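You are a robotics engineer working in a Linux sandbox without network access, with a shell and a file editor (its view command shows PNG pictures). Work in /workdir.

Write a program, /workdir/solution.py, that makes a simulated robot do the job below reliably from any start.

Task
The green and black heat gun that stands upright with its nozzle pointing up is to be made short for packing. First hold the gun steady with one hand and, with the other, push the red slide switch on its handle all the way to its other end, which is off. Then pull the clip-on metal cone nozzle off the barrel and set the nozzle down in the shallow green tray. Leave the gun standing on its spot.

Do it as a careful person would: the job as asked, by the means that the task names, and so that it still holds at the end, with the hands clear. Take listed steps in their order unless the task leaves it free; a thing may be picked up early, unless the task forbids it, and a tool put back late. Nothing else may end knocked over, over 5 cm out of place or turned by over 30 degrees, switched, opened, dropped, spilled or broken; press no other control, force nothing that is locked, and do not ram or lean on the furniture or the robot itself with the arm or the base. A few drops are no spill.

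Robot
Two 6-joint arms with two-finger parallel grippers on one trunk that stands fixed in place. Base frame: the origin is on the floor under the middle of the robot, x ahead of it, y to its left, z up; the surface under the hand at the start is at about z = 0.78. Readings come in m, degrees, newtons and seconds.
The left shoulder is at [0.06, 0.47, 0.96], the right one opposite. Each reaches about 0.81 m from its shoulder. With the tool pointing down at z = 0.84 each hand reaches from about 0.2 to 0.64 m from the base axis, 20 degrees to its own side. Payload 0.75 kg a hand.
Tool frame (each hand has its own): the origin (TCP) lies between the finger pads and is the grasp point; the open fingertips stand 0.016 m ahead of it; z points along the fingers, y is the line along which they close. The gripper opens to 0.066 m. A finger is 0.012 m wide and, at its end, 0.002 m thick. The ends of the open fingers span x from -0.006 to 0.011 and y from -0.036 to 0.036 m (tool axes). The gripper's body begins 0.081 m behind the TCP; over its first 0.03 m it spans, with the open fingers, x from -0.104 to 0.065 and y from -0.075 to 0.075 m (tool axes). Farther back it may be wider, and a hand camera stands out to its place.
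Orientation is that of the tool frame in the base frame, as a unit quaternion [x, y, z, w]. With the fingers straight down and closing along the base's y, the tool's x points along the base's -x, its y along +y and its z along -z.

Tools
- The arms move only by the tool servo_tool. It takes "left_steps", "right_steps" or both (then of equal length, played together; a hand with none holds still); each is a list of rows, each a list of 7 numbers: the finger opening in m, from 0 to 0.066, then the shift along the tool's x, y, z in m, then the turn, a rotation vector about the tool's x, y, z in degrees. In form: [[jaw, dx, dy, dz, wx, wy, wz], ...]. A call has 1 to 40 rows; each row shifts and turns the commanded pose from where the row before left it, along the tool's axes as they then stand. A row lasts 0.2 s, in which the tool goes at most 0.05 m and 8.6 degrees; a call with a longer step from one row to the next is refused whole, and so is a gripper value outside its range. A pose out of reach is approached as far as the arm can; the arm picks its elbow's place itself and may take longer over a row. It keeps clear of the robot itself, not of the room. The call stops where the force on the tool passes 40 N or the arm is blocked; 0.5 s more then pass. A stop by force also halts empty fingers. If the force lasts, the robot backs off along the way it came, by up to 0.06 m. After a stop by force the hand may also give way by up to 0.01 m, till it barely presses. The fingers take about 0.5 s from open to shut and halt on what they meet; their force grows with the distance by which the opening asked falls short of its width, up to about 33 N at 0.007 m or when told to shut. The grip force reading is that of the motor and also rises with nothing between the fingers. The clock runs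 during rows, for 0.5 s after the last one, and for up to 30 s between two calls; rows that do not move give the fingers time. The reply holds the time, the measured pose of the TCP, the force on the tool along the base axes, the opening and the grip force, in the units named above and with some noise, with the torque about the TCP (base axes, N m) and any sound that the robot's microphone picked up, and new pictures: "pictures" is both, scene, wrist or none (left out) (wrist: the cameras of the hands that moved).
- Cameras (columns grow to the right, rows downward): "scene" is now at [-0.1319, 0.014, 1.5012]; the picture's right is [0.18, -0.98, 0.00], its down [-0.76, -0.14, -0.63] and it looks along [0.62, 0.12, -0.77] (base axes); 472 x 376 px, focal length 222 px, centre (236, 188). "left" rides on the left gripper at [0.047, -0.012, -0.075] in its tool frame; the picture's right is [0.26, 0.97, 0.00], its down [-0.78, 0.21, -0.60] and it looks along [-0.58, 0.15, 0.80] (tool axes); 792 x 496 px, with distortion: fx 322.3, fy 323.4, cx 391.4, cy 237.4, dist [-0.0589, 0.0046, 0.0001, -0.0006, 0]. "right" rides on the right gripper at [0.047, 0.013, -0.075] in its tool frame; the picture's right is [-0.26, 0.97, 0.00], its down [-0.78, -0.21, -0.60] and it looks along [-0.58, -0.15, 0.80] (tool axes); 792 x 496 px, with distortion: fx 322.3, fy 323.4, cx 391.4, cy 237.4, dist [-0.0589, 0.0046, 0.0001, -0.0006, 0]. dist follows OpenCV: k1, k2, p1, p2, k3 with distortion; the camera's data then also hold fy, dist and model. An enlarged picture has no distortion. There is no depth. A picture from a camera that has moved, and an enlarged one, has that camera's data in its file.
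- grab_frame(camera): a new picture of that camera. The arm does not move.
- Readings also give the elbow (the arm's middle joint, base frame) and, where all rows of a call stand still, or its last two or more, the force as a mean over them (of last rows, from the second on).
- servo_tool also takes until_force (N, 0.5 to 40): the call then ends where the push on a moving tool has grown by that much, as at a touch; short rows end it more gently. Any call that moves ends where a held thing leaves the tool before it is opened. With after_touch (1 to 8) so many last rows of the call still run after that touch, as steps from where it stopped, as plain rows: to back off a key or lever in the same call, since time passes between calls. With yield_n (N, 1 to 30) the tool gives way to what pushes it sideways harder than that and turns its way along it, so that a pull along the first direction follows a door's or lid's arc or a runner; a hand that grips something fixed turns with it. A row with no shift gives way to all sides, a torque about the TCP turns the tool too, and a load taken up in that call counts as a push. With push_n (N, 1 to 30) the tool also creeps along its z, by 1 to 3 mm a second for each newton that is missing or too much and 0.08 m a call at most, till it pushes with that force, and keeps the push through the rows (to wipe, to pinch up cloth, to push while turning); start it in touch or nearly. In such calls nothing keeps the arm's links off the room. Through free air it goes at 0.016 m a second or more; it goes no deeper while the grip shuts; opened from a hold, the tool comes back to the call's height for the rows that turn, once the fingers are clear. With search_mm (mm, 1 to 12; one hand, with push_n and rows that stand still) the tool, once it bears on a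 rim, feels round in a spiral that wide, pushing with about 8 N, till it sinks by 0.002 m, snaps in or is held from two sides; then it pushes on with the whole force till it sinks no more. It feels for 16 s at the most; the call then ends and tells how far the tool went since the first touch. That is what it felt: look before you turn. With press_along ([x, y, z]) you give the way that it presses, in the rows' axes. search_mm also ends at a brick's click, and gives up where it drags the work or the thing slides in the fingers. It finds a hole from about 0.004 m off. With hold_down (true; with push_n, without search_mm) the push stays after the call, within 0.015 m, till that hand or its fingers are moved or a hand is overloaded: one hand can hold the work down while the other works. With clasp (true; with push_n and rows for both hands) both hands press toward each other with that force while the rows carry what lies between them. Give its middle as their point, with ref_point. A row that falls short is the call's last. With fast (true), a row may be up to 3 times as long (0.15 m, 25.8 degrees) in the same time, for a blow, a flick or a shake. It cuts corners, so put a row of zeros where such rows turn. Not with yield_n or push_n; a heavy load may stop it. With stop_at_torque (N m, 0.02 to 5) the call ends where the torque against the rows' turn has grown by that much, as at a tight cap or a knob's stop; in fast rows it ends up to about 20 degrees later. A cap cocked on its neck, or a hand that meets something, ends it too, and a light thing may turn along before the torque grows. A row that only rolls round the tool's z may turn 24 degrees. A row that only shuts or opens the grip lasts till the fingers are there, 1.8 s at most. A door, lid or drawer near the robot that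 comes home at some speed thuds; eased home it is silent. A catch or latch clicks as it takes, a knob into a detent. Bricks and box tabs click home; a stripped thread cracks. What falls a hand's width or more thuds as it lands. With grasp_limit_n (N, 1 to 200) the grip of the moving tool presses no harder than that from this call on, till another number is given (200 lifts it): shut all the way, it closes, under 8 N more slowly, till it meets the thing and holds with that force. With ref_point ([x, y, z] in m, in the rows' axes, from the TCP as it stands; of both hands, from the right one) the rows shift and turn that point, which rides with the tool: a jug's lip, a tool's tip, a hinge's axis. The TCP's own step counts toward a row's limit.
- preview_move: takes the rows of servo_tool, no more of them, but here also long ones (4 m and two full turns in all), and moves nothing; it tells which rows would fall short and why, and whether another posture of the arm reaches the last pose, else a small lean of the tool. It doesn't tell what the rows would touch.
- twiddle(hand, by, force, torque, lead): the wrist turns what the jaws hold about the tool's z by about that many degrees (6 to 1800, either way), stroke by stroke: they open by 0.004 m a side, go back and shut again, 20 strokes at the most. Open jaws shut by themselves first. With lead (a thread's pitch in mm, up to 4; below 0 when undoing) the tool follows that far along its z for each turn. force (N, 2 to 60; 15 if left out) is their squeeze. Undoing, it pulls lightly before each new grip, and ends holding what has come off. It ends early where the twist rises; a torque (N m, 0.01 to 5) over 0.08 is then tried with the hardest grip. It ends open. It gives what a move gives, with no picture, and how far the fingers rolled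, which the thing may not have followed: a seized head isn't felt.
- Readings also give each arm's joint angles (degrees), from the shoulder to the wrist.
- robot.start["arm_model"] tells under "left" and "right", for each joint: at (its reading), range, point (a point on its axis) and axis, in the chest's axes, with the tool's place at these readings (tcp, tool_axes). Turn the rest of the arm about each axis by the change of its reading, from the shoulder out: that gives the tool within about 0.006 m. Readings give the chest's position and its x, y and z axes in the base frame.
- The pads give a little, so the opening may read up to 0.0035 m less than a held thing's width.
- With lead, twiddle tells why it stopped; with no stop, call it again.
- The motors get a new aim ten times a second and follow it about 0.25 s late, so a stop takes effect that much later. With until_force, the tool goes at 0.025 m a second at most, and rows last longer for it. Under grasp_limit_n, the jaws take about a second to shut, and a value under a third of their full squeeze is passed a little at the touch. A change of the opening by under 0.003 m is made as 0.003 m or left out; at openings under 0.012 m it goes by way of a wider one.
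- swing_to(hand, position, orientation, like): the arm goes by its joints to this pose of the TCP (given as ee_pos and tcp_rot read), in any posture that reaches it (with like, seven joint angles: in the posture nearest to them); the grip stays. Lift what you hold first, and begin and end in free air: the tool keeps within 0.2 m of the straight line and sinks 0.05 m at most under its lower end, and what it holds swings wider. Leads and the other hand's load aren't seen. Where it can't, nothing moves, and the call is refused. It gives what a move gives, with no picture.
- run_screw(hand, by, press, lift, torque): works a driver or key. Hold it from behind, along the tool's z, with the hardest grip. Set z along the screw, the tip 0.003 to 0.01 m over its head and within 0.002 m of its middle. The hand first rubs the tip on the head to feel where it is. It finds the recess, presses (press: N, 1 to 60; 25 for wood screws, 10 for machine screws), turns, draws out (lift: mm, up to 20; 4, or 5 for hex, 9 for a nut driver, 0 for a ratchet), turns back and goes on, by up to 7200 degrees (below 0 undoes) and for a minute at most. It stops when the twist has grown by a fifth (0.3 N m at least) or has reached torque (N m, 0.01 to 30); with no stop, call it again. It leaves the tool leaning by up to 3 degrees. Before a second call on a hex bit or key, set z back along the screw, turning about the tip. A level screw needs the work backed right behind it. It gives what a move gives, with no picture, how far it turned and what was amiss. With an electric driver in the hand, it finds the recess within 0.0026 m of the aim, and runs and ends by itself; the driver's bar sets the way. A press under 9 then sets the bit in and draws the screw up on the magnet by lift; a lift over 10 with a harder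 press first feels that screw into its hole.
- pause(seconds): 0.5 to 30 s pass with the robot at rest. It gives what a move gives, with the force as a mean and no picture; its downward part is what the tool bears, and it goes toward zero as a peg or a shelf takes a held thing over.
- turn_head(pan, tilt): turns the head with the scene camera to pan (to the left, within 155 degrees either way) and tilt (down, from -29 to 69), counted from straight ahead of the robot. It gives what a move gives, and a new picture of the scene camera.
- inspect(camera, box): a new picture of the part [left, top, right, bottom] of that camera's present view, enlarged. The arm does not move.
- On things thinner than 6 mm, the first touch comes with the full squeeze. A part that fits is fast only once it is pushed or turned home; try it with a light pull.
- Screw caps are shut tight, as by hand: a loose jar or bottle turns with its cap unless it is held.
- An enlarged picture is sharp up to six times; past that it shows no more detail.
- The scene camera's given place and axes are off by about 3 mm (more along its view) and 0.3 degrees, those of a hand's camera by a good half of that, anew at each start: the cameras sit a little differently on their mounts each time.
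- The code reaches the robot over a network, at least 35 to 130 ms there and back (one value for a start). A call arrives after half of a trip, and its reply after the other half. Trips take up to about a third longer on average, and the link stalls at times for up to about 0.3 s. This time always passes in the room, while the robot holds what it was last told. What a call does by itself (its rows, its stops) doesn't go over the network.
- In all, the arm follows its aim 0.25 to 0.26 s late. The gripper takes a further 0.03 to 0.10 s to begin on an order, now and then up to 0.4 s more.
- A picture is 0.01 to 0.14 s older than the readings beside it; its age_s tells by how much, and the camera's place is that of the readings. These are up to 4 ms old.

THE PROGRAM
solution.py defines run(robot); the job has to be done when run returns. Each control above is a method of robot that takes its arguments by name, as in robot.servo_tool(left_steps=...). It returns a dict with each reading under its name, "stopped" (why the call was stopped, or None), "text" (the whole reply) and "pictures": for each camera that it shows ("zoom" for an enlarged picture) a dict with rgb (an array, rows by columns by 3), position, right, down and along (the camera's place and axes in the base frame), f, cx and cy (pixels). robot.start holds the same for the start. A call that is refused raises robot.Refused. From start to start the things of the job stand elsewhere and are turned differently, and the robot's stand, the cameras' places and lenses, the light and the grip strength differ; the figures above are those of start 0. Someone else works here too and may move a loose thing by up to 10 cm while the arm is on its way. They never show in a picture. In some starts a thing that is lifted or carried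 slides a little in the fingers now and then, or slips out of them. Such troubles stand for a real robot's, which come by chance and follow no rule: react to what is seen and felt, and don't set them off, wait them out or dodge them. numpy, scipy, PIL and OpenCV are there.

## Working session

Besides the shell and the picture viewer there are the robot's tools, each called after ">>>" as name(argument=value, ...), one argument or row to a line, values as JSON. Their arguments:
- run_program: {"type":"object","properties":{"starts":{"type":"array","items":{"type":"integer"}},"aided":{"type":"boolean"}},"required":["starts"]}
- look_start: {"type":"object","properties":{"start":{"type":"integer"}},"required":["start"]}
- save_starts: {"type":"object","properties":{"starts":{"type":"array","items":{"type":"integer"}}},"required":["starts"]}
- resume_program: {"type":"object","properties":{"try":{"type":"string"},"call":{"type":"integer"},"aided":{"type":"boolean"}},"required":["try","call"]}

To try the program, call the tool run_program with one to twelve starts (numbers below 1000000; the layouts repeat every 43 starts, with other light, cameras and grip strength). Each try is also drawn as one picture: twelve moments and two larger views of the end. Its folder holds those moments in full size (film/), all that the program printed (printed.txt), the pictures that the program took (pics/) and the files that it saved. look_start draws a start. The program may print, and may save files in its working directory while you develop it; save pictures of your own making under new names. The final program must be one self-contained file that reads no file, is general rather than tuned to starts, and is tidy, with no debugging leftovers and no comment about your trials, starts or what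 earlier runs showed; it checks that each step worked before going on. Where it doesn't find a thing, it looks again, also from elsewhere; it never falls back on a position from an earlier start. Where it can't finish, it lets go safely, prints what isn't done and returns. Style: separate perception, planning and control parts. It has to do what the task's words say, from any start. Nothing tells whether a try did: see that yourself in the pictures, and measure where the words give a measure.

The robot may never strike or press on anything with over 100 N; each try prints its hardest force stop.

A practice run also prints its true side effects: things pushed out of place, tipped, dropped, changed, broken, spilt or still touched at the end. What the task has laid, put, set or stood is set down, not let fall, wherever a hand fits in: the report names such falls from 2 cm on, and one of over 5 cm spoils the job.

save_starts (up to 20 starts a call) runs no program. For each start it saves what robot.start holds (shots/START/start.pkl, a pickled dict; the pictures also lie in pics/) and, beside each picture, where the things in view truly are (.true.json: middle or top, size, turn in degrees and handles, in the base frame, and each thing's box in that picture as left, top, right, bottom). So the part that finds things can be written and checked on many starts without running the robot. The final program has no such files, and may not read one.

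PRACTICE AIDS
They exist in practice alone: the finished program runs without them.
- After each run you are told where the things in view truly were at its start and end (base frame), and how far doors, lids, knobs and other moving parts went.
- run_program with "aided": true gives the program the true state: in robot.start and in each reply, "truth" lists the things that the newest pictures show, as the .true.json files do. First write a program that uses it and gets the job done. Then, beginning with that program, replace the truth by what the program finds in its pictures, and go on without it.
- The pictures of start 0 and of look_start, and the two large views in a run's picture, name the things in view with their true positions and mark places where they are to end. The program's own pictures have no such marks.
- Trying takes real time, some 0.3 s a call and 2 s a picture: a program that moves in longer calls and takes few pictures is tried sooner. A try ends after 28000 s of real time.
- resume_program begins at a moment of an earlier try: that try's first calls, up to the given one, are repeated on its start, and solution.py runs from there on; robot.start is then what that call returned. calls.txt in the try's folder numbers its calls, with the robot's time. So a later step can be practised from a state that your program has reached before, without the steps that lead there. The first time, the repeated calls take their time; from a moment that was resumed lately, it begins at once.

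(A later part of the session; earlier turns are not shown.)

>>> run_program(
  starts=[1075,1077,1080,1083,1085,1087,1089,1091,1095,1097,1100,1106],
  aided=true,
)

```text
start 1075: the program ran to its end; ended at 175 s after 166 calls; force stops 0; side effects: none; picture: runs/047_start1075/film.png
truly, at the start (base frame, m): standing heat gun middle [0.431, -0.027, 0.906], turned -74.0 degrees; standing heat gun switch middle [0.42, -0.03, 0.868], slid to 0.016 (shut 0.0, open 0.016); clip-on cone nozzle middle [0.493, -0.009, 1.046], turned -74.0 degrees; passed tray top [0.36, 0.246, 0.784], turned 5.0 degrees; passed tray middle [0.36, 0.246, 0.795], turned 5.0 degrees
truly, at the end (base frame, m): standing heat gun middle [0.432, -0.03, 0.906], turned -74.0 degrees; standing heat gun switch middle [0.436, -0.029, 0.874], slid to 0.0 (shut 0.0, open 0.016); clip-on cone nozzle middle [0.405, 0.265, 0.814], turned 32.0 degrees; passed tray top [0.363, 0.249, 0.784], turned 5.0 degrees; parts tray middle [0.39, -0.419, 0.84], turned 89.0 degrees
truly, parts that move: standing heat gun switch slides from 0 (shut) to 16 (open) mm: 16 at the start, -0 to 16 on the way, 0 at the end

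start 1077: the program ran to its end; ended at 150 s after 145 calls; force stops 0; side effects: none; picture: runs/047_start1077/film.png
truly, at the start (base frame, m): standing heat gun middle [0.397, -0.016, 0.906], turned -142.0 degrees; standing heat gun switch middle [0.391, -0.007, 0.868], slid to 0.016 (shut 0.0, open 0.016); clip-on cone nozzle middle [0.437, -0.067, 1.046], turned -142.0 degrees; passed tray top [0.327, 0.224, 0.784], turned -13.0 degrees; passed tray middle [0.327, 0.224, 0.795], turned -13.0 degrees
truly, at the end (base frame, m): standing heat gun middle [0.398, -0.018, 0.906], turned -142.0 degrees; standing heat gun switch middle [0.401, -0.021, 0.874], slid to 0.0 (shut 0.0, open 0.016); clip-on cone nozzle middle [0.382, 0.241, 0.814], turned -52.0 degrees; passed tray top [0.331, 0.221, 0.784], turned -13.0 degrees; parts tray middle [0.446, -0.5, 0.84], turned 89.0 degrees
truly, parts that move: standing heat gun switch slides from 0 (shut) to 16 (open) mm: 16 at the start, -0 to 16 on the way, 0 at the end

start 1080: the program ran to its end; ended at 149 s after 151 calls; force stops 0; side effects: none; picture: runs/047_start1080/film.png
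truly, at the start (base frame, m): standing heat gun middle [0.436, -0.087, 0.906], turned -167.0 degrees; standing heat gun switch middle [0.434, -0.076, 0.868], slid to 0.016 (shut 0.0, open 0.016); clip-on cone nozzle middle [0.451, -0.15, 1.046], turned -167.0 degrees; passed tray top [0.437, 0.3, 0.784], turned 6.0 degrees; passed tray middle [0.437, 0.3, 0.795], turned 6.0 degrees
truly, at the end (base frame, m): standing heat gun middle [0.435, -0.088, 0.906], turned -166.0 degrees; standing heat gun switch middle [0.436, -0.092, 0.874], slid to 0.0 (shut 0.0, open 0.016); clip-on cone nozzle middle [0.482, 0.327, 0.814], turned -61.0 degrees; passed tray top [0.439, 0.301, 0.784], turned 6.0 degrees; parts tray middle [0.44, -0.55, 0.84], turned 89.0 degrees
truly, parts that move: standing heat gun switch slides from 0 (shut) to 16 (open) mm: 16 at the start, -0 to 16 on the way, 0 at the end

start 1083: the program ran to its end; ended at 278 s after 240 calls; force stops 0; side effects: none; picture: runs/047_start1083/film.png
truly, at the start (base frame, m): standing heat gun middle [0.327, -0.29, 0.906], turned -160.0 degrees; standing heat gun switch middle [0.324, -0.28, 0.868], slid to 0.016 (shut 0.0, open 0.016); clip-on cone nozzle middle [0.35, -0.351, 1.046], turned -160.0 degrees; passed tray top [0.371, -0.007, 0.784], turned 142.0 degrees
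truly, at the end (base frame, m): standing heat gun middle [0.333, -0.287, 0.906], turned -160.0 degrees; standing heat gun switch middle [0.334, -0.291, 0.874], slid to 0.0 (shut 0.0, open 0.016); clip-on cone nozzle middle [0.432, -0.021, 0.814], turned 119.0 degrees; passed tray top [0.373, -0.004, 0.784], turned 142.0 degrees; parts tray middle [0.39, -0.663, 0.84], turned 89.0 degrees
truly, parts that move: standing heat gun switch slides from 0 (shut) to 16 (open) mm: 16 at the start, -0 to 16 on the way, 0 at the end

start 1085: the program ran to its end; ended at 299 s after 266 calls; force stops 1, the hardest at 40 N; side effects: gun stand tipped; gun stand/cap tipped; gun stand was pushed out of place; pcb passed was pushed out of place; gun stand/cap is still touched; picture: runs/047_start1085/film.png
truly, at the start (base frame, m): standing heat gun middle [0.389, -0.134, 0.906], turned -112.0 degrees; standing heat gun switch middle [0.379, -0.13, 0.868], slid to 0.016 (shut 0.0, open 0.016); clip-on cone nozzle middle [0.449, -0.159, 1.046], turned -112.0 degrees; passed tray top [0.524, 0.144, 0.784], turned -100.0 degrees
truly, at the end (base frame, m): standing heat gun middle [0.437, 0.207, 0.82], turned 154.0 degrees; standing heat gun switch middle [0.453, 0.181, 0.827], slid to 0.0 (shut 0.0, open 0.016); clip-on cone nozzle middle [0.315, 0.467, 1.211], turned -52.0 degrees
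truly, parts that move: standing heat gun switch slides from 0 (shut) to 16 (open) mm: 16 at the start, -0 to 16 on the way, 0 at the end
trouble: the left arm was stopped: stopped in row 12 (left hand): the force on the tool passed its limit at 40 N (the readings are from after the stop); the commanded pose is now the measured one
trouble: the left arm was stopped: stopped (right hand): the held thing left the tool; the commanded pose is now the measured one
trouble: the standing gun and the tray were not found
trouble: the standing gun and the tray were not found
trouble: the standing gun and the tray were not found
trouble: the standing gun and the tray were not found
trouble: the standing gun and the tray were not found
Not done: the nozzle is not in the tray (the standing gun and the tray were not found).
trouble: the tray has been moved
trouble: the standing gun and the tray were not found
trouble: the standing gun and the tray were not found
trouble: the standing gun and the tray were not found
trouble: the standing gun and the tray were not found
trouble: the standing gun and the tray were not found
trouble: the standing gun and the tray were not found
Not done: the hands are not parked (the standing gun and the tray were not found).
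trouble: the standing gun and the tray were not found
trouble: the standing gun and the tray were not found
trouble: the standing gun and the tray were not found
trouble: the standing gun and the tray were not found
trouble: the standing gun and the tray were not found
trouble: the standing gun and the tray were not found
trouble: the standing gun and the tray were not found
Not done: the gun is not on its spot (the standing gun and the tray were not found).

start 1087: the program ran to its end; ended at 273 s after 243 calls; force stops 0; side effects: none; picture: runs/047_start1087/film.png
truly, at the start (base frame, m): standing heat gun middle [0.395, -0.225, 0.906], turned -176.0 degrees; standing heat gun switch middle [0.395, -0.214, 0.868], slid to 0.016 (shut 0.0, open 0.016); clip-on cone nozzle middle [0.4, -0.29, 1.046], turned -176.0 degrees; passed tray top [0.423, 0.177, 0.784], turned -83.0 degrees
truly, at the end (base frame, m): standing heat gun middle [0.395, -0.224, 0.906], turned -176.0 degrees; standing heat gun switch middle [0.395, -0.228, 0.874], slid to 0.0 (shut 0.0, open 0.016); clip-on cone nozzle middle [0.401, 0.152, 0.814], turned 170.0 degrees; passed tray top [0.423, 0.176, 0.784], turned -83.0 degrees; parts tray middle [0.39, -0.611, 0.84], turned 89.0 degrees
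truly, parts that move: standing heat gun switch slides from 0 (shut) to 16 (open) mm: 16 at the start, -0 to 16 on the way, 0 at the end

start 1089: the program ran to its end; ended at 175 s after 172 calls; force stops 0; side effects: none; picture: runs/047_start1089/film.png
truly, at the start (base frame, m): standing heat gun middle [0.308, -0.183, 0.906], turned 43.0 degrees; standing heat gun switch middle [0.315, -0.191, 0.868], slid to 0.016 (shut 0.0, open 0.016); clip-on cone nozzle middle [0.264, -0.135, 1.046], turned 43.0 degrees; passed tray top [0.361, 0.173, 0.784], turned -168.0 degrees
truly, at the end (base frame, m): standing heat gun middle [0.307, -0.187, 0.906], turned 44.0 degrees; standing heat gun switch middle [0.304, -0.184, 0.874], slid to 0.0 (shut 0.0, open 0.016); clip-on cone nozzle middle [0.4, 0.203, 0.814], turned -175.0 degrees; passed tray top [0.36, 0.181, 0.784], turned -168.0 degrees
truly, parts that move: standing heat gun switch slides from 0 (shut) to 16 (open) mm: 16 at the start, -0 to 16 on the way, 0 at the end

start 1091: the program ran to its end; ended at 185 s after 182 calls; force stops 0; side effects: none; picture: runs/047_start1091/film.png
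truly, at the start (base frame, m): standing heat gun middle [0.36, -0.044, 0.906], turned 103.0 degrees; standing heat gun switch middle [0.371, -0.041, 0.868], slid to 0.016 (shut 0.0, open 0.016); clip-on cone nozzle middle [0.297, -0.059, 1.046], turned 103.0 degrees; passed tray top [0.424, 0.309, 0.784], turned -42.0 degrees; passed tray middle [0.424, 0.309, 0.795], turned -42.0 degrees
truly, at the end (base frame, m): standing heat gun middle [0.361, -0.045, 0.906], turned 102.0 degrees; clip-on cone nozzle middle [0.48, 0.279, 0.814], turned 153.0 degrees; passed tray top [0.425, 0.309, 0.784], turned -42.0 degrees; parts tray middle [0.39, -0.549, 0.84], turned 89.0 degrees
truly, parts that move: standing heat gun switch slides from 0 (shut) to 16 (open) mm: 16 at the start, 0 to 16 on the way, 0 at the end

start 1095: the program ran to its end; ended at 299 s after 286 calls; force stops 0; side effects: none; picture: runs/047_start1095/film.png
truly, at the start (base frame, m): standing heat gun middle [0.328, -0.318, 0.906], turned -45.0 degrees; standing heat gun switch middle [0.321, -0.326, 0.868], slid to 0.016 (shut 0.0, open 0.016); clip-on cone nozzle middle [0.374, -0.272, 1.046], turned -45.0 degrees; passed tray top [0.366, 0.03, 0.784], turned 120.0 degrees
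truly, at the end (base frame, m): standing heat gun middle [0.329, -0.319, 0.906], turned -45.0 degrees; standing heat gun switch middle [0.332, -0.316, 0.874], slid to 0.0 (shut 0.0, open 0.016); clip-on cone nozzle middle [0.352, 0.078, 0.814], turned -59.0 degrees; passed tray top [0.367, 0.031, 0.784], turned 120.0 degrees
truly, parts that move: standing heat gun switch slides from 0 (shut) to 16 (open) mm: 16 at the start, -0 to 16 on the way, 0 at the end

start 1097: the program ran to its end; ended at 143 s after 142 calls; force stops 0; side effects: none; picture: runs/047_start1097/film.png
truly, at the start (base frame, m): standing heat gun middle [0.343, -0.182, 0.906], turned -81.0 degrees; standing heat gun switch middle [0.332, -0.183, 0.868], slid to 0.016 (shut 0.0, open 0.016); clip-on cone nozzle middle [0.407, -0.172, 1.046], turned -81.0 degrees; passed tray top [0.445, 0.141, 0.784], turned -68.0 degrees; parts tray middle [0.39, -0.528, 0.84], turned 89.0 degrees
truly, at the end (base frame, m): standing heat gun middle [0.346, -0.181, 0.906], turned -82.0 degrees; standing heat gun switch middle [0.35, -0.18, 0.874], slid to 0.0 (shut 0.0, open 0.016); clip-on cone nozzle middle [0.447, 0.098, 0.814], turned -89.0 degrees; passed tray top [0.445, 0.142, 0.784], turned -68.0 degrees; parts tray middle [0.39, -0.528, 0.84], turned 89.0 degrees
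truly, parts that move: standing heat gun switch slides from 0 (shut) to 16 (open) mm: 16 at the start, -0 to 16 on the way, 0 at the end

start 1100: the program ran to its end; ended at 132 s after 129 calls; force stops 0; side effects: none; picture: runs/047_start1100/film.png
truly, at the start (base frame, m): standing heat gun middle [0.42, -0.162, 0.906], turned -26.0 degrees; standing heat gun switch middle [0.416, -0.172, 0.868], slid to 0.016 (shut 0.0, open 0.016); clip-on cone nozzle middle [0.449, -0.104, 1.046], turned -26.0 degrees; passed tray top [0.397, 0.126, 0.784], turned -7.0 degrees
truly, at the end (base frame, m): standing heat gun middle [0.426, -0.163, 0.906], turned -26.0 degrees; standing heat gun switch middle [0.428, -0.159, 0.874], slid to 0.0 (shut 0.0, open 0.016); clip-on cone nozzle middle [0.349, 0.123, 0.814], turned -17.0 degrees; passed tray top [0.398, 0.127, 0.784], turned -7.0 degrees; parts tray middle [0.39, -0.497, 0.84], turned 89.0 degrees
truly, parts that move: standing heat gun switch slides from 0 (shut) to 16 (open) mm: 16 at the start, 0 to 16 on the way, 0 at the end

start 1106: the program ran to its end; ended at 256 s after 223 calls; force stops 0; side effects: none; picture: runs/047_start1106/film.png
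truly, at the start (base frame, m): standing heat gun middle [0.305, -0.357, 0.906], turned 37.0 degrees; standing heat gun switch middle [0.311, -0.366, 0.868], slid to 0.016 (shut 0.0, open 0.016); clip-on cone nozzle middle [0.266, -0.305, 1.046], turned 37.0 degrees; passed tray top [0.408, -0.096, 0.784], turned 92.0 degrees; driver power supply middle [0.75, -0.4, 1.37], turned 3.0 degrees
truly, at the end (base frame, m): standing heat gun middle [0.308, -0.355, 0.906], turned 38.0 degrees; clip-on cone nozzle middle [0.425, -0.092, 0.814], turned 48.0 degrees; passed tray top [0.415, -0.091, 0.784], turned 92.0 degrees
truly, parts that move: standing heat gun switch slides from 0 (shut) to 16 (open) mm: 16 at the start, 0 to 16 on the way, 0 at the end
```

```bash
cd /workdir; ls; python3 rep.py 047; ls runs/047_start1085; cat runs/047_start1085/printed.txt | head -50
```

```text
__pycache__
build.sh
dev.sh
exp
k0.py
lay.py
lg.sh
lg2.sh
m1.png
mont.py
parts
parts_ctx3
parts_ctx5a
parts_ctx6a
parts_ctx6b
pics
rep.py
res.sh
runs
shape.pkl
shots
solution.py
start0
047_start1075 ongun:0.65 R0.8 L0.0 c7 p22/F11 L0.6 pop16 t0/1 t24/24 T t5/4 end174.2
047_start1077 ongun:0.71 R0.2 L0.0 c2 c2 p16/F5 L0.7 pop12 t2/0 t26/22 T t6/1 end149.8
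047_start1080 ongun:0.56 R0.5 L0.1 c5 c8 p18/F10 L2.6 pop16 t2/0 t40/38 T t39/37 t6/2 end148.3
047_start1083 ongun:0.53 SHIFT R0.6 T R0.0 L0.5 c3 c5 p18/F8 L2.8 R0.1 pop12 t4/1 t6/3 T t6/3 SHIFT R0.3 T end277.9
047_start1085 ongun:0.64 R0.4 L0.1 c6 c6 p16/F9 L3.1 pop24 <102.2 STOP stopped in row 12 (left hand): the force on the tool passed its limit at 40 N (the reading> [102.2 the left arm was stopped: stopped in row 12 (left ] <103.7 STOP stopped (right hand): the held thing left the tool; the commanded pose is now the measured> [103.7 the left arm was stopped: stopped (right hand): th] [126.6 the standing gun and the tray were not found] [136.5 the standing gun and the tray were not found] [146.4 the standing gun and the tray were not found] [156.2 the standing gun and the tray were not found] [166.1 the standing gun and the tray were not found] t56/54 [171.2 the tray has been moved] [182.5 the standing gun and the tray were not found] [192.3 the standing gun and the tray were not found] [202.2 the standing gun and the tray were not found] [211.8 the standing gun and the tray were not found] [221.6 the standing gun and the tray were not found] [231.2 the standing gun and the tray were not found] [241.1 the standing gun and the tray were not found] [250.8 the standing gun and the tray were not found] [260.4 the standing gun and the tray were not found] [270.0 the standing gun and the tray were not found] [279.5 the standing gun and the tray were not found] [289.2 the standing gun and the tray were not found] [298.7 the standing gun and the tray were not found] end298.7
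047_start1087 ongun:0.45 SHIFT R0.3 T R0.5 L0.2 c5 c7 p16/F10 L2.0 pop20 t4/2 t42/43 T t40/42 t15/15 SHIFT R0.2 T end272.1
047_start1089 ongun:0.66 L0.3 R0.0 c7 c7 p16/F9 R0.2 L0.6 pop12 t2/0 t26/21 T t5/2 end174.8
047_start1091 ongun:0.71 R0.2 L0.1 c5 c8 p10/F16 L0.1 L0.1 pop10 t7/11 t6/5 T t3/2 end184.4
047_start1095 ongun:0.60 SHIFT R0.2 T L0.5 R0.1 p3/F19 c16 c16 p19/F19 R0.1 pop14 t8/1 t16/9 T t10/2 SHIFT R0.1 T end298.5
047_start1097 ongun:0.74 R0.9 L0.7 c5 c5 p15/F9 L2.6 pop22 t0/1 t40/40 T t37/36 t5/2 end142.4
047_start1100 ongun:0.71 L0.5 R0.2 c0 c0 p18/F3 R0.0 pop18 t3/1 t14/10 T t13/8 end131.9
047_start1106 ongun:0.64 SHIFT R0.7 T L0.4 R0.0 c2 c5 p19/F7 R0.1 pop16 t12/6 t23/17 T t13/5 SHIFT R0.7 T end255.6
calls.txt
film
film.png
log.txt
moves.txt
ov001.jpg
ov002.jpg
ov003.jpg
ov004.jpg
ov005.jpg
ov006.jpg
ov007.jpg
ov008.jpg
ov009.jpg
ov010.jpg
ov011.jpg
ov012.jpg
ov013.jpg
ov014.jpg
ov015.jpg
ov016.jpg
ov017.jpg
ov018.jpg
ov019.jpg
ov020.jpg
ov021.jpg
ov022.jpg
ov023.jpg
ov024.jpg
ov025.jpg
ov026.jpg
ov027.jpg
ov028.jpg
ov029.jpg
ov030.jpg
ov031.jpg
ov032.jpg
ov033.jpg
ov034.jpg
ov035.jpg
ov036.jpg
ov037.jpg
ov038.jpg
ov039.jpg
ov040.jpg
ov041.jpg
ov042.jpg
ov043.jpg
ov044.jpg
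ov045.jpg
ov046.jpg
ov047.jpg
ov048.jpg
ov049.jpg
ov050.jpg
ov051.jpg
ov052.jpg
ov053.jpg
ov054.jpg
ov055.jpg
ov056.jpg
ov057.jpg
ov058.jpg
ov059.jpg
ov060.jpg
ov061.jpg
ov062.jpg
ov063.jpg
ov064.jpg
ov065.jpg
ov066.jpg
ov067.jpg
ov068.jpg
ov069.jpg
ov070.jpg
ov071.jpg
ov072.jpg
ov073.jpg
ov074.jpg
ov075.jpg
ov076.jpg
ov077.jpg
ov078.jpg
ov079.jpg
ov080.jpg
ov081.jpg
ov082.jpg
ov083.jpg
ov084.jpg
ov085.jpg
ov086.jpg
ov087.jpg
ov088.jpg
ov089.jpg
ov090.jpg
ov091.jpg
ov092.jpg
ov093.jpg
ov094.jpg
ov095.jpg
ov096.jpg
ov097.jpg
ov098.jpg
ov099.jpg
ov100.jpg
ov101.jpg
ov102.jpg
pics
printed.txt
solution.py
states.pkl
views.pkl
trouble: the left arm was stopped: stopped in row 12 (left hand): the force on the tool passed its limit at 40 N (the readings are from after the stop); the commanded pose is now the measured one
trouble: the left arm was stopped: stopped (right hand): the held thing left the tool; the commanded pose is now the measured one
trouble: the standing gun and the tray were not found
trouble: the standing gun and the tray were not found
trouble: the standing gun and the tray were not found
trouble: the standing gun and the tray were not found
trouble: the standing gun and the tray were not found
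Not done: the nozzle is not in the tray (the standing gun and the tray were not found).
trouble: the tray has been moved
trouble: the standing gun and the tray were not found
trouble: the standing gun and the tray were not found
trouble: the standing gun and the tray were not found
trouble: the standing gun and the tray were not found
trouble: the standing gun and the tray were not found
trouble: the standing gun and the tray were not found
Not done: the hands are not parked (the standing gun and the tray were not found).
trouble: the standing gun and the tray were not found
trouble: the standing gun and the tray were not found
trouble: the standing gun and the tray were not found
trouble: the standing gun and the tray were not found
trouble: the standing gun and the tray were not found
trouble: the standing gun and the tray were not found
trouble: the standing gun and the tray were not found
Not done: the gun is not on its spot (the standing gun and the tray were not found).
```

```bash
cd /workdir; cat parts/50_arm.py; cat lg.sh lg2.sh
```

```text
# ----------------------------------------------------------------------------------------------
# Control
# ----------------------------------------------------------------------------------------------

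class Arm:
    """Moves one arm. Friction lets each soft joint rest anywhere in a band round its aim, so the
    aims sent lead the wanted path by the edge of that band, and by the give under a wanted force."""
    STIFFNESS = np.degrees([2.8, 3.7, 6.5, 0.28, 2.3, 0.28])
    MOST_BIAS = np.radians([0.8, 1.4, 0.8, 3.0, 1.2, 3.0])
    FULL_SQUEEZE = 200

    def __init__(self, robot, name):
        self.robot, self.name = robot, name
        self.kin = Kinematics(robot.start['arm_model'][name], np.array(robot.start['chest position']))
        self.partner = None
        self.read(robot.start)
        self.jaw, self.squeeze = OPEN, self.FULL_SQUEEZE
        self.aim, self.bias = self.T.copy(), np.zeros(6)

    def read(self, reply):
        self.reply = reply
        self.T = pose(reply[self.name + '_ee_pos'], Rotation.from_quat(reply[self.name + '_tcp_rot']).as_matrix())
        self.q = self.kin.from_reading(reply[self.name + '_joint angles'])
        self.width = reply[self.name + '_grip_width']

    def take(self, reply):
        """Takes in the reply to a move. A stop leaves both arms aimed at where they are."""
        for arm in (self, self.partner):
            arm.read(reply)
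            if reply['stopped']:
                arm.aim, arm.bias = arm.T.copy(), np.zeros(6)

    def heard(self, sound):
        return sound in str(self.reply.get('heard'))

    def balls(self):
        return np.vstack(arm_balls(self.kin, self.q, self.width))

    def joints(self, T, like=None):
        q = self.kin.nearest(T, self.q if like is None else like)
        if q is None:
            raise Trouble(f'the {self.name} arm cannot reach a pose')
        return q

    def band(self, q):
        """Reading minus aim for each joint while it turns forward and while it turns back."""
        T, _, wrist = self.kin.forward(q)
        near, far = (np.linalg.norm((p - self.kin.shoulder)[:2]) for p in (wrist, T[:3, 3]))
        forward = np.radians([-0.16, 1.3 * (near - 0.27), 0.02, -0.2, -0.03, -0.2])
        back = np.radians([0.16, 2.8 * near + 1.8 * far, 0.82, 0.2, 0.38, 0.2])
        return forward + self.bias, back + self.bias

    def lag(self):
        here, aimed = self.kin.nearest(self.T, self.q), self.kin.nearest(self.aim, self.q)
        return np.mean(self.band(self.q), axis=0) if here is None or aimed is None else here - aimed

    def learn_bias(self):
        lag = self.lag()
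        self.bias = np.clip(self.bias + lag - np.clip(lag, *self.band(self.q)), -self.MOST_BIAS, self.MOST_BIAS)

    def give(self, q, force):
        """How far the aims must lead the joints for the tool to exert a force."""
        return np.asarray(force) @ self.kin.jacobian(q) / self.STIFFNESS

    def force_along(self, way):
        """The force, per newton along a way, whose sudden release lets the tool spring straight along it."""
        force = np.linalg.solve(self.kin.jacobian(self.q) @ self.give(self.q, np.eye(3)).T, way)
        return force / (force @ way)

    def aims_along(self, poses, force=(0, 0, 0)):
        """Aims that carry the tool through these poses against a load."""
        q, lag, aims = self.joints(self.T), self.lag(), []
        give = self.give(q, force)
        for T in poses:
            target = self.joints(T, q)
            forward, back = self.band(target)
            turning = np.clip((target - q) / np.radians(0.05), -1, 1)
            edge = np.where(turning > 0, forward, back)
            lag = np.clip(lag + np.abs(turning) * (edge - lag), forward, back)
            if not aims:
                aims.append(self.kin.forward(q - lag + give)[0])
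            q = target
            aims.append(self.kin.forward(q - lag + give)[0])
        return aims

    def rows(self, aims):
        """Rows of servo_tool that lead through these aims."""
        rows = []
        for goal in aims:
            for T in line(self.aim, goal, 0.045, 8.0):
                step = inv(self.aim) @ T
                rows.append([self.jaw, *step[:3, 3].tolist(), *np.degrees(rotvec(step[:3, :3])).tolist()])
                self.aim = T
        return rows

    def send(self, aims, **options):
        """Runs through the aims and tells whether no call was stopped."""
        for first in range(0, len(aims), 18):
            self.take(self.robot.servo_tool(**{self.name + '_steps': self.rows(aims[first:first + 18])}, **options))
            if self.reply['stopped']:
                return False
        return True

    def move(self, T, step=0.015):
        """Goes in a straight line through free air."""
        if not self.send(self.aims_along(line(self.T, T, step, 5.0))):
            raise Trouble(f'the {self.name} arm was stopped: {self.reply["stopped"]}')
        self.learn_bias()

    def settle(self, T, tolerance, step=0.01):
        """Goes to a pose and corrects until the reading is close to it. If it never gets there,
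        something is in the way, and the corrections are dropped so that no force builds up."""
        bias = self.bias
        for _ in range(4):
            self.move(T, step)
            if np.linalg.norm(self.T[:3, 3] - T[:3, 3]) < tolerance:
                return
        self.bias = bias

    def lower_to_touch(self, most):
        """Goes down in short steps until the tool no longer follows. Tells whether it touched."""
        start, stalls = self.T, 0
        while stalls < 3 and start[2, 3] - self.T[2, 3] < most:
            height = self.T[2, 3]
            self.move(shifted(start, (height - start[2, 3] - 0.004) * UP))
            stalls = stalls + 1 if height - self.T[2, 3] < 0.0013 else 0
        self.bias = np.zeros(6)
        return stalls == 3

    def press(self, force, at=None, rows=2):
        """Keeps the tool at a pose, by default where it is, exerting a force."""
        q = self.joints(self.T if at is None else at)
        return self.send([self.kin.forward(q - np.mean(self.band(q), axis=0) + self.give(q, force))[0]] * rows)

    def swing(self, q, halvings=4):
        """Goes to a posture by the joints, in shorter pieces if the robot finds no way."""
        self.bias = np.zeros(6)
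        aim = q - np.mean(self.band(q), axis=0)
        T = self.kin.forward(aim)[0]
        try:
            reply = self.robot.swing_to(hand=self.name, position=T[:3, 3].tolist(), like=self.kin.to_reading(aim),
                                        orientation=Rotation.from_matrix(T[:3, :3]).as_quat().tolist())
        except self.robot.Refused:
            if not halvings:
                raise
            self.swing((self.q + q) / 2, halvings - 1)
            self.swing(q, halvings - 1)
            return
        self.aim = T
        self.take(reply)
        if reply['stopped']:
            raise Trouble(f'the {self.name} arm was stopped: {reply["stopped"]}')

    def grip(self, opening, squeeze=FULL_SQUEEZE):
        if (opening, squeeze) != (self.jaw, self.squeeze):
            options = {} if squeeze == self.squeeze else {'grasp_limit_n': squeeze}
            self.jaw, self.squeeze = opening, squeeze
            self.send([self.aim] * 3, **options)
#!/bin/bash
# compact log: lg.sh run [from [to]]
sed -e 's/\[ */[/g; s/  */ /g; s/\. / /g; s/\.\]/]/g; s/, / /g; s/\([^0-9]\)0\.\([0-9]\)/\1.\2/g' runs/$1/log.txt | grep -v ' swing ' | awk -v a=${2:-0} -v b=${3:-9999} '{t=$1+0} t>=a && t<=b' | cut -c1-${W:-170}
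#!/bin/bash
# shorter log: no good hand-camera lines, no force lines
cd /workdir; ./lg.sh "$@" | grep -v ' ov [0-9]* [lr] .[4-9]' | grep -v ' force [0-9]*$' | grep -v 'clear_hands' | grep -v 'grip [a-z]* .066' | sed 's/servo_tool None//'
```

```bash
cd /workdir; cat parts/60_job.py
```

```text
# ----------------------------------------------------------------------------------------------
# The task
# ----------------------------------------------------------------------------------------------

class Job:
    """The steps of the task, each checked and tried again from a fresh look if it fails."""
    ATTEMPTS = 7
    HOLD_DOWN = 10.0
    # Where an approach stops to look: the distance from the grip, and how closely that is kept.
    APPROACH = [(STANDOFF, 0.004), (0.06, 0.003), (0.035, 0.0015), (0.018, 0.0015)] + [(0, 0.001)] * 3

    def __init__(self, robot):
        self.robot = robot
        self.arms = {name: Arm(robot, name) for name in ('left', 'right')}
        for name, arm in self.arms.items():
            arm.partner = self.arms[OTHER[name]]
        self.kins = {name: arm.kin for name, arm in self.arms.items()}
        self.world = self.scene = None
        self.finger_fits = {name: [(np.zeros(3), 25 ** 4)] for name in self.arms}
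        # The arm that holds the gun, its pose, and the gun in its frame.
        self.holder = self.hold_pose = self.held_gun = None
        # The arm that carries the nozzle, and the nozzle in its frame.
        self.carrier = self.carried = None
        # For each hand in close work, the poses by which it backs out.
        self.exits = {}
        # Tool poses at which a step has failed, and the one being tried.
        self.failures, self.trying = [], None
        # Where the gun belongs, and whether it has been handled since it was last seen.
        self.spot, self.touched = None, False
        # How far the switch has slid, and the force at which it first clicked.
        self.slid, self.switch_force = 0.0, np.inf
        # Whether the nozzle is on the gun, and whether it surely sits there as at first.
        self.nozzle_on = self.seated = True
        # Whether a hand has set the nozzle down, and where a hand has just failed to pick it up.
        self.set_down, self.missed = False, None

    # Looking

    def gun_shape(self, switch=True):
        return gun_shape(self.slid if switch else None, self.seated)

    def masked(self, picture):
        view = View(picture)
        for arm in self.arms.values():
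            view.add_cover(arm.balls() + [0, 0, 0, 0.012])
        return view

    def look(self):
        self.scene = self.masked(self.robot.grab_frame(camera='scene')['pictures']['scene'])
        return self.scene

    def enlarged(self, camera, view, point, radius):
        """An enlarged picture of what lies within a radius of a point in a camera's present view."""
        share = min(view.focal[0] * radius / np.linalg.norm(point - view.T[:3, 3]) / view.size[1], 0.5)
        half = share * view.size
        middle = np.clip(view.pixels(point), half, view.size - half)
        box = np.r_[middle - half, middle + half].astype(int).tolist()
        return self.robot.inspect(camera=camera, box=box)['pictures']['zoom']

    def zoom(self, point, radius):
        return self.masked(self.enlarged('scene', self.scene, point, radius))

    def see_gun(self, place, widest):
        return fit_gun(self.zoom(apply(place, 0.12 * UP), 0.21), self.gun_shape(), place, widest)

    def survey(self):
        """Finds the bench, the gun, the tray and what else stands there."""
        for pan, tilt in ((-4, 52), (-25, 48), (20, 48), (0, 38)):
            view = self.scene = self.masked(self.robot.turn_head(pan=pan, tilt=tilt)['pictures']['scene'])
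            bench = Bench(view)
            fits = (self.see_gun(pose(point), 180) for point in gun_candidates(view, bench)) if bench.found else ()
            gun = next((fit.place for fit in fits if fit.good()), None)
            if gun is not None:
                view.hide(gun_solid(gun).corners(0.006))
                tray = find_tray(view)
                if tray is not None:
                    self.note_gun(gun)
                    self.world = World(bench, gun, tray, find_clutter(view, bench), self.failures)
                    return
        raise Trouble('the standing gun and the tray were not found')

    def note_gun(self, gun):
        """Keeps track of the gun's spot, which goes along when someone else moves the gun."""
        if self.spot is None:
            self.spot = gun
        elif not self.touched and distance_between(gun, self.world.gun) > 0.025:
            self.spot = gun @ inv(self.world.gun) @ self.spot
        self.touched = False

    def nozzle_is_on_gun(self):
        gun = self.world.gun
        collar = apply(gun @ NOZZLE_SEAT, COLLAR)
        view = self.zoom(collar + 0.01 * UP, 0.1)
        fit = search_pose(view, SEATED_NOZZLE, gun, collar, [0.05] * 3 + [0.002, 0.002, 0.01], 30)
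        return fit.good(0.45)

    def find_nozzle(self):
        """The pose of the nozzle where it rests in the tray or on the bench."""
        world = self.world
        for middle, view, look_closer in self.search_views():
            view.hide(Solid(gun_solid(world.gun).boxes + world.things()).corners(0.006))
            for point in nozzle_candidates(view, world.bench, middle):
                fit = fit_loose_nozzle(look_closer(point), point, BENCH + TRAY_FLOOR * in_tray(world.tray, point))
                if fit.good(0.46):
                    return fit.place
        raise Trouble('the nozzle is not in sight')

    def search_views(self):
        """Places on the bench with views of them and ways to look closer. The head looks first and then
        the hands, but a hand looks first where the nozzle has just been missed."""
        if self.missed is not None:
            yield from self.views_from_hands([self.missed])
        for middle in search_points(self.world, 0.32):
            yield middle, self.zoom(middle, 0.17), lambda point: self.zoom(point, 0.1)
        yield from self.views_from_hands(search_points(self.world, 0.16))

    def views_from_hands(self, middles):
        for middle in middles:
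            cost, name, stance = plan_either_arm(self.kins, lambda kin: lookouts(kin, self.world, middle))
            if cost < np.inf:
                arm = self.arms[name]
                self.park(arm.partner)
                arm.grip(OPEN)
                self.travel(arm, stance.postures[0])
                view = self.hand_view(arm)
                yield middle, view, lambda point: View(self.enlarged(name, view, point, 0.1))

    def see_carried(self):
        """Updates how the nozzle sits in the fingers and returns its tilt in degrees."""
        arm = self.carrier
        fit = fit_held_nozzle(self.hand_view(arm), arm.T, self.carried)
        if fit.good():
            self.carried = inv(arm.T) @ fit.place
        return tilt_of(arm.T @ self.carried)

    def hand_picture(self, arm):
        return self.robot.grab_frame(camera=arm.name)['pictures'][arm.name]

    def calibrate(self, arm):
        if arm.width > OPEN - 0.002:
            self.finger_fits[arm.name].append(fit_fingers(self.hand_picture(arm), arm.T, arm.width))

    def hand_view(self, arm, gun=None):
        """A picture of a hand's camera with the robot masked. The gun's pose as this arm has it
        tells best where the other hand is while that one holds the gun."""
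        view = View(self.hand_picture(arm))
        shifts, weights = zip(*self.finger_fits[arm.name])
        view.T = shifted(view.T, -arm.T[:3, :3] @ np.average(shifts, axis=0, weights=weights))
        view.hide(finger_pieces(arm.width, 0.001), arm.T)
        other = arm.partner
        change = gun @ inv(other.T @ self.held_gun) if other is self.holder and gun is not None else np.eye(4)
        view.add_cover(placed(change, other.balls() + [0, 0, 0, 0.004]))
        return view

    def track(self, arm, view, shape, prior, first=False):
        """A thing's pose in the frame of this arm's readings, which is some millimetres and degrees off."""
        pivot, least = arm.T[:3, 3], 0.3 if first else 0.22
        fits = [] if first else [refine_pose(view, shape, prior, pivot, [0.02] * 3 + [0.004] * 3)]
        if first or fits[0].share < 0.42:
            fits.append(search_pose(view, shape, prior, pivot, [0.05] * 3 + [0.012] * 3, 75 if first else 30))
        fit = fits[0] if fits[0].good(least) and fits[0].share > fits[-1].share - 0.06 else fits[-1]
        if not fit.good(least):
            raise Trouble(f'the {arm.name} camera does not show the work where it should be')
        return fit.place

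    # Moving

    def travel(self, arm, posture):
        other = arm.partner.balls()
        load = placed(self.carried, NOZZLE_BALLS) if arm is self.carrier else NOZZLE_BALLS[:0]
        for q in plan_route(arm.kin, arm.q, posture, arm.width, self.world, other, load):
            arm.swing(q)

    def approach(self, arm, stance, shape, place, short=(0, 0, 0), leeway=(1, 1, 1)):
        """Brings a hand to its grip on a thing, or short of it, guided by its camera. The leeway
        widens the tolerance along the tool's axes. Returns the thing's pose as this arm has it."""
        grip, self.trying = shifted(stance.grip, short), stance.T
        arm.grip(OPEN)
        self.calibrate(arm)
        self.travel(arm, stance.postures[-1])
        self.calibrate(arm)
        arm.grip(stance.opening)
        self.exits[arm.name] = [backed(place @ grip, STANDOFF)]
        for back, tolerance in self.APPROACH:
            arm.settle(backed(place @ grip, back), tolerance)
            view = self.hand_view(arm, place)
            place = self.track(arm, view, shape, place, back == STANDOFF)
            self.exits[arm.name] = [backed(place @ grip, STANDOFF)]
            miss = np.linalg.norm((inv(place @ grip) @ arm.T)[:3, 3] / leeway)
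            if miss < 0.0015:
                break
        if miss > 0.005:
            raise Trouble(f'the {arm.name} hand does not get to its grip')
        return place

    def withdraw(self, arm):
        """Takes a hand back out of close work."""
        for T in self.exits.pop(arm.name, []):
            arm.move(T, 0.01)

    def let_go(self, arm):
        """Ends a hand's close work: it stops pressing, opens if it holds something, and backs out."""
        if arm.name in self.exits:
            if arm is self.holder:
                self.hold_down(0)
            arm.press(0 * UP)
            if arm.width > 0.004:
                arm.grip(OPEN)
            if arm is self.holder:
                self.exits[arm.name] = [backed(arm.T, STANDOFF)]
            self.withdraw(arm)
        if arm is self.holder:
            self.holder = None

    def park(self, arm):
        if np.abs(arm.q - PARK).max() > np.radians(5):
            if self.world is None:
                arm.swing(PARK)
            else:
                self.travel(arm, PARK)

    def clear_hands(self):
        """Lets go of everything but a nozzle that is being carried, and parks both arms."""
        arms = sorted(self.arms.values(), key=lambda arm: arm is self.holder)
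        if self.carrier and self.carrier.width < 0.006:
            self.carrier = None
        for arm in arms:
            if arm is self.carrier:
                self.withdraw(arm)
            else:
                self.let_go(arm)
            self.park(arm)

    # Holding and moving the gun

    def grasp_gun(self, name, stance, push):
        """Grips the barrel and pushes the gun down onto the bench."""
        arm = self.arms[name]
        gun = self.approach(arm, stance, self.gun_shape(), self.world.gun, leeway=(4, 1.3, 2.5))
        arm.grip(0.0)
        if abs(arm.width - BARREL_WIDTH) > 0.006:
            raise Trouble('the barrel is not between the fingers')
        self.held_gun = inv(arm.T) @ self.track(arm, self.hand_view(arm), self.gun_shape(), gun)
        self.holder, self.hold_pose = arm, arm.T
        self.hold_down(push)
        fit = self.see_gun(self.world.gun, 15)
        if fit.good():
            self.note_gun(fit.place)
            self.world.gun = fit.place
        self.touched = True

    def hold_down(self, force):
        self.holder.press(-force * UP, self.hold_pose)

    def shift_gun(self, place):
        """Lifts the gun just clear of the bench and stands it at another place."""
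        cost, name, stance = plan_shift(self.kins, self.world, place)
        if cost == np.inf:
            raise Trouble('the gun cannot be moved')
        self.grasp_gun(name, stance, 0)
        arm, lift = self.holder, 0.012 * UP
        start, goal, width = arm.T, place @ inv(self.world.gun) @ arm.T, arm.width
        try:
            arm.settle(shifted(start, lift), 0.003, 0.004)
            for T in line(start, goal, 0.035, 10):
                if abs(arm.width - width) > 0.0025:
                    raise Trouble('the gun has slid in the fingers')
                arm.settle(shifted(T, lift), 0.006, 0.006)
        finally:
            arm.lower_to_touch(0.04)
            self.hold_pose = arm.T
        self.clear_hands()
        self.survey()

    def steady_gun(self, tasks):
        """Holds the gun down so that the other hand, which is returned, can do the first task."""
        if self.holder and self.plan_work(tasks[0])[0] < 4:
            return self.holder.partner
        self.clear_hands()
        cost, name, stance = plan_hold(self.kins, self.world, tasks)
        if cost > 10:
            nearer_cost, place = plan_nearer(self.kins, self.world, tasks)
            if nearer_cost < cost - 2:
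                self.shift_gun(place)
                cost, name, stance = plan_hold(self.kins, self.world, tasks)
        if cost == np.inf:
            raise Trouble('the gun is out of reach of one arm')
        self.grasp_gun(name, stance, self.HOLD_DOWN)
        return self.holder.partner

    def plan_work(self, task):
        kin = self.holder.partner.kin
        cost, stance = best_beside(task(kin, self.world), self.holder.balls())
        return cost + (carry_cost(kin, self.world) if task is nozzle_pulls else 0), stance

    def begin_work(self, tasks):
        arm = self.steady_gun(tasks)
        cost, stance = self.plan_work(tasks[0])
        if cost == np.inf:
            raise Trouble('there is no room for the second hand')
        return arm, stance

    # The switch

    def switch_off(self):
        """Pushes the switch with the shut fingertips until the hand's camera shows it at its end."""
        arm, stance = self.begin_work([switch_pushes, nozzle_pulls])
        gun = self.approach(arm, stance, self.gun_shape(), self.world.gun, (self.slid - 0.005) * SLIDE)
        for extra in (6, 10, 14):
            gun, stalled = self.push(arm, stance.grip, gun, extra)
            arm.settle(shifted(arm.T, -0.006 * gun[:3, :3] @ SLIDE), 0.003)
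            arm.move(backed(gun @ stance.grip, STANDOFF), 0.01)
            view = self.hand_view(arm, gun)
            gun = self.track(arm, view, self.gun_shape(False), gun)
            slid = switch_position(view, gun)
            self.slid = float(np.clip(stalled if slid is None else slid, 0, SWITCH_TRAVEL))
            if self.slid > SWITCH_TRAVEL - 0.004:
                self.slid = SWITCH_TRAVEL
                del self.exits[arm.name]
                return
            for back in (0.04, 0.015, 0):
                arm.settle(backed(gun @ shifted(stance.grip, (self.slid - 0.005) * SLIDE), back), 0.001)
                gun = self.track(arm, self.hand_view(arm, gun), self.gun_shape(False), gun)
        raise Trouble('the switch does not go to its end')

    def push(self, arm, grip, gun, extra):
        """Pushes the switch, harder each time that it stalls, until it stays at its end. Once it has
        clicked, the force stays within so many newtons of what that took.
        Returns the gun's pose and how far the fingertips got along the slide."""
        def progress():
            return (apply(inv(gun) @ arm.T, FINGER_TIP) - apply(grip, FINGER_TIP)) @ SLIDE

        resting = (apply(inv(gun) @ arm.T, FINGER_TIP) - apply(grip, FINGER_TIP)) @ SLIDE_NORMAL
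        grip = shifted(grip, np.clip(1.3 * resting, 0, 0.003) * SLIDE_NORMAL)
        first, force, got, at_end = gun, 0.0, progress(), 0
        way = 0.75 * arm.force_along(gun[:3, :3] @ SLIDE) - 0.25 * gun[:3, 0]
        while force <= min(self.switch_force + extra, 20 + extra) and at_end < 2:
            goal = gun @ shifted(grip, (got + 0.004) * SLIDE)
            free = arm.send(arm.aims_along([goal] * 2, force * way))
            if arm.heard('click') and self.switch_force == np.inf:
                self.switch_force = force + 2
            view = self.hand_view(arm, gun)
            gun = self.track(arm, view, self.gun_shape(False), gun)
            before, got = got, progress()
            if not free or got > SWITCH_TRAVEL + 0.006 or np.linalg.norm((gun - first) @ [*SWITCH_ON, 1]) > 0.015:
                break
            if got - before < 0.0012:
                force += 2.0
                at_end += max(got, switch_position(view, gun) or 0) > SWITCH_TRAVEL - 0.0025
        return gun, got

    # The nozzle

    def pull_nozzle(self):
        """Pulls the nozzle off and takes it clear of the gun."""
        arm, stance = self.begin_work([nozzle_pulls])
        gun = self.approach(arm, stance, SEATED_NOZZLE, self.world.gun)
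        arm.grip(0.0)
        self.seated = False
        if abs(arm.width - COLLAR_WIDTH) > 0.004:
            raise Trouble("the nozzle's collar is not between the fingers")
        start = arm.T
        for force in np.arange(10, 37, 2):
            if force % 4 == 2:
                self.hold_down(force)
            free = arm.press(force * UP, start, 4)
            popped = arm.heard('pop')
            risen = arm.T[2, 3] - start[2, 3] > 0.03
            if popped or risen or not free:
                break
        arm.press(0 * UP)
        self.hold_down(self.HOLD_DOWN / 2)
        self.exits[arm.name] = [backed(arm.T, STANDOFF)]
        if popped or (risen and abs(arm.width - COLLAR_WIDTH) < 0.004):
            self.nozzle_on = False
        if self.nozzle_on or arm.width < 0.006:
            self.let_go(arm)
            return
        self.carrier, self.carried = arm, inv(start) @ gun @ NOZZLE_SEAT
        up = shifted(start, max(PULL_LIFT - 0.01, arm.T[2, 3] - start[2, 3]) * UP)
        self.exits[arm.name] = [up, shifted(up, -STANDOFF * unit(up[:3, 2] * [1, 1, 0]))]
        self.withdraw(arm)

    def pick_nozzle(self, nozzle):
        """Takes up a nozzle that has dropped."""
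        self.missed = nozzle[:3, 3] if self.missed is None else None
        cost, name, stance = plan_either_arm(self.kins, lambda kin: nozzle_picks(kin, self.world, nozzle))
        if cost == np.inf:
            raise Trouble('the dropped nozzle is out of reach')
        arm = self.arms[name]
        self.park(arm.partner)
        nozzle = self.approach(arm, stance, NOZZLE, nozzle)
        arm.grip(0.0)
        if abs(arm.width - stance.width) > 0.004:
            raise Trouble('the dropped nozzle is not between the fingers')
        self.carrier, self.carried = arm, inv(arm.T) @ nozzle
        self.set_down, self.missed = False, None
        self.exits[arm.name] = [shifted(arm.T, HOVER * UP)]
        self.withdraw(arm)

    def plan_laying(self, spots):
        arm = self.carrier
        return best_beside(nozzle_layings(arm.kin, self.world, self.carried, spots), arm.partner.balls())

    def lay_nozzle(self):
        """Stands the nozzle in the tray or, if this arm cannot, on the bench for the other one."""
        arm = self.carrier
        self.see_carried()
        cost, stance = self.plan_laying(tray_spots(self.world))
        if self.holder and cost > 5:
            other = self.holder
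            self.let_go(other)
            self.park(other)
            cost, stance = self.plan_laying(tray_spots(self.world))
        if cost == np.inf:
            cost, stance = self.plan_laying(bench_spots(self.world))
        if cost == np.inf:
            raise Trouble('there is no place for the nozzle in reach')
        self.trying, planned = stance.T, tilt_of(stance.T @ self.carried)
        self.travel(arm, stance.postures[-1])
        view = self.look()
        view.hide(gun_solid(self.world.gun).corners(0.01))
        if tray_has_moved(view, self.world.tray):
            raise Trouble('the tray has been moved')
        if self.see_carried() > max(planned + 10, 30):
            return
        self.exits[arm.name] = [shifted(stance.T, HOVER * UP)]
        arm.settle(shifted(stance.T, 0.04 * UP), 0.004)
        if not arm.lower_to_touch(0.075):
            raise Trouble('the nozzle does not come to rest')
        self.stand_up()
        self.carrier, self.set_down = None, True
        arm.press(0 * UP)
        arm.grip(OPEN)
        self.exits[arm.name] = [shifted(arm.T, HOVER * UP)]
        self.clear_hands()

    def stand_up(self):
        """Draws the hand along with the nozzle's rim on the ground until the nozzle has swivelled upright,
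        or swivels no more and leans so little that it rights itself."""
        arm, tilt = self.carrier, np.inf
        for _ in range(5):
            before, tilt = tilt, self.see_carried()
            if tilt < 24 or before - 2 < tilt < 33:
                return
            arm.grip(0.0, 6)
            lean = unit((arm.T @ self.carried)[:3, 2] * [1, 1, 0])
            arm.send(arm.aims_along(line(arm.T, shifted(arm.T, -0.006 * lean - 0.002 * UP), 0.003, 5), -4 * UP))

    def nozzle_to_tray(self):
        """Goes on from wherever the nozzle is until it has been set down and is seen standing in the tray."""
        for _ in range(2 * self.ATTEMPTS):
            if self.carrier:
                self.lay_nozzle()
            elif self.nozzle_on:
                self.pull_nozzle()
            else:
                self.clear_hands()
                self.survey()
                self.nozzle_on = not self.set_down and self.nozzle_is_on_gun()
                if not self.nozzle_on:
                    nozzle = self.find_nozzle()
                    if self.set_down and in_tray(self.world.tray, nozzle[:3, 3]) and tilt_of(nozzle) < 20:
                        return
                    self.pick_nozzle(nozzle)
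        raise Trouble('the nozzle does not stay standing in the tray')

    def return_gun(self):
        """Stands the gun back on its spot if it has left it."""
        self.survey()
        for tolerance in (0.022, 0.015, 0.025):
            if distance_between(self.world.gun, self.spot) < tolerance:
                return
            self.shift_gun(self.spot)
        if distance_between(self.world.gun, self.spot) > 0.025:
            raise Trouble('the gun does not come to rest on its spot')

    # The whole task

    def attempt(self, step):
        """Runs a step until it succeeds. Returns the last trouble if it never does."""
        trouble = None
        for _ in range(self.ATTEMPTS):
            try:
                if trouble or self.world is None:
                    self.clear_hands()
                    self.survey()
                step()
                return None
            except (Trouble, self.robot.Refused, ValueError) as error:
                trouble = error
                if self.trying is not None:
                    self.failures.append(self.trying)
                    self.trying = None
        return trouble

    def finish(self):
        if self.carrier:
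            self.lay_nozzle()
        self.clear_hands()


def run(robot):
    job = Job(robot)
    trouble = job.attempt(job.switch_off)
    if trouble:
        print(f'Not done: the switch is not off and the nozzle was left on ({trouble}).')
    else:
        trouble = job.attempt(job.nozzle_to_tray)
        if trouble:
            print(f'Not done: the nozzle is not in the tray ({trouble}).')
    for step, undone in ((job.finish, 'the hands are not parked'), (job.return_gun, 'the gun is not on its spot')):
        trouble = job.attempt(step)
        if trouble:
            print(f'Not done: {undone} ({trouble}).')
```

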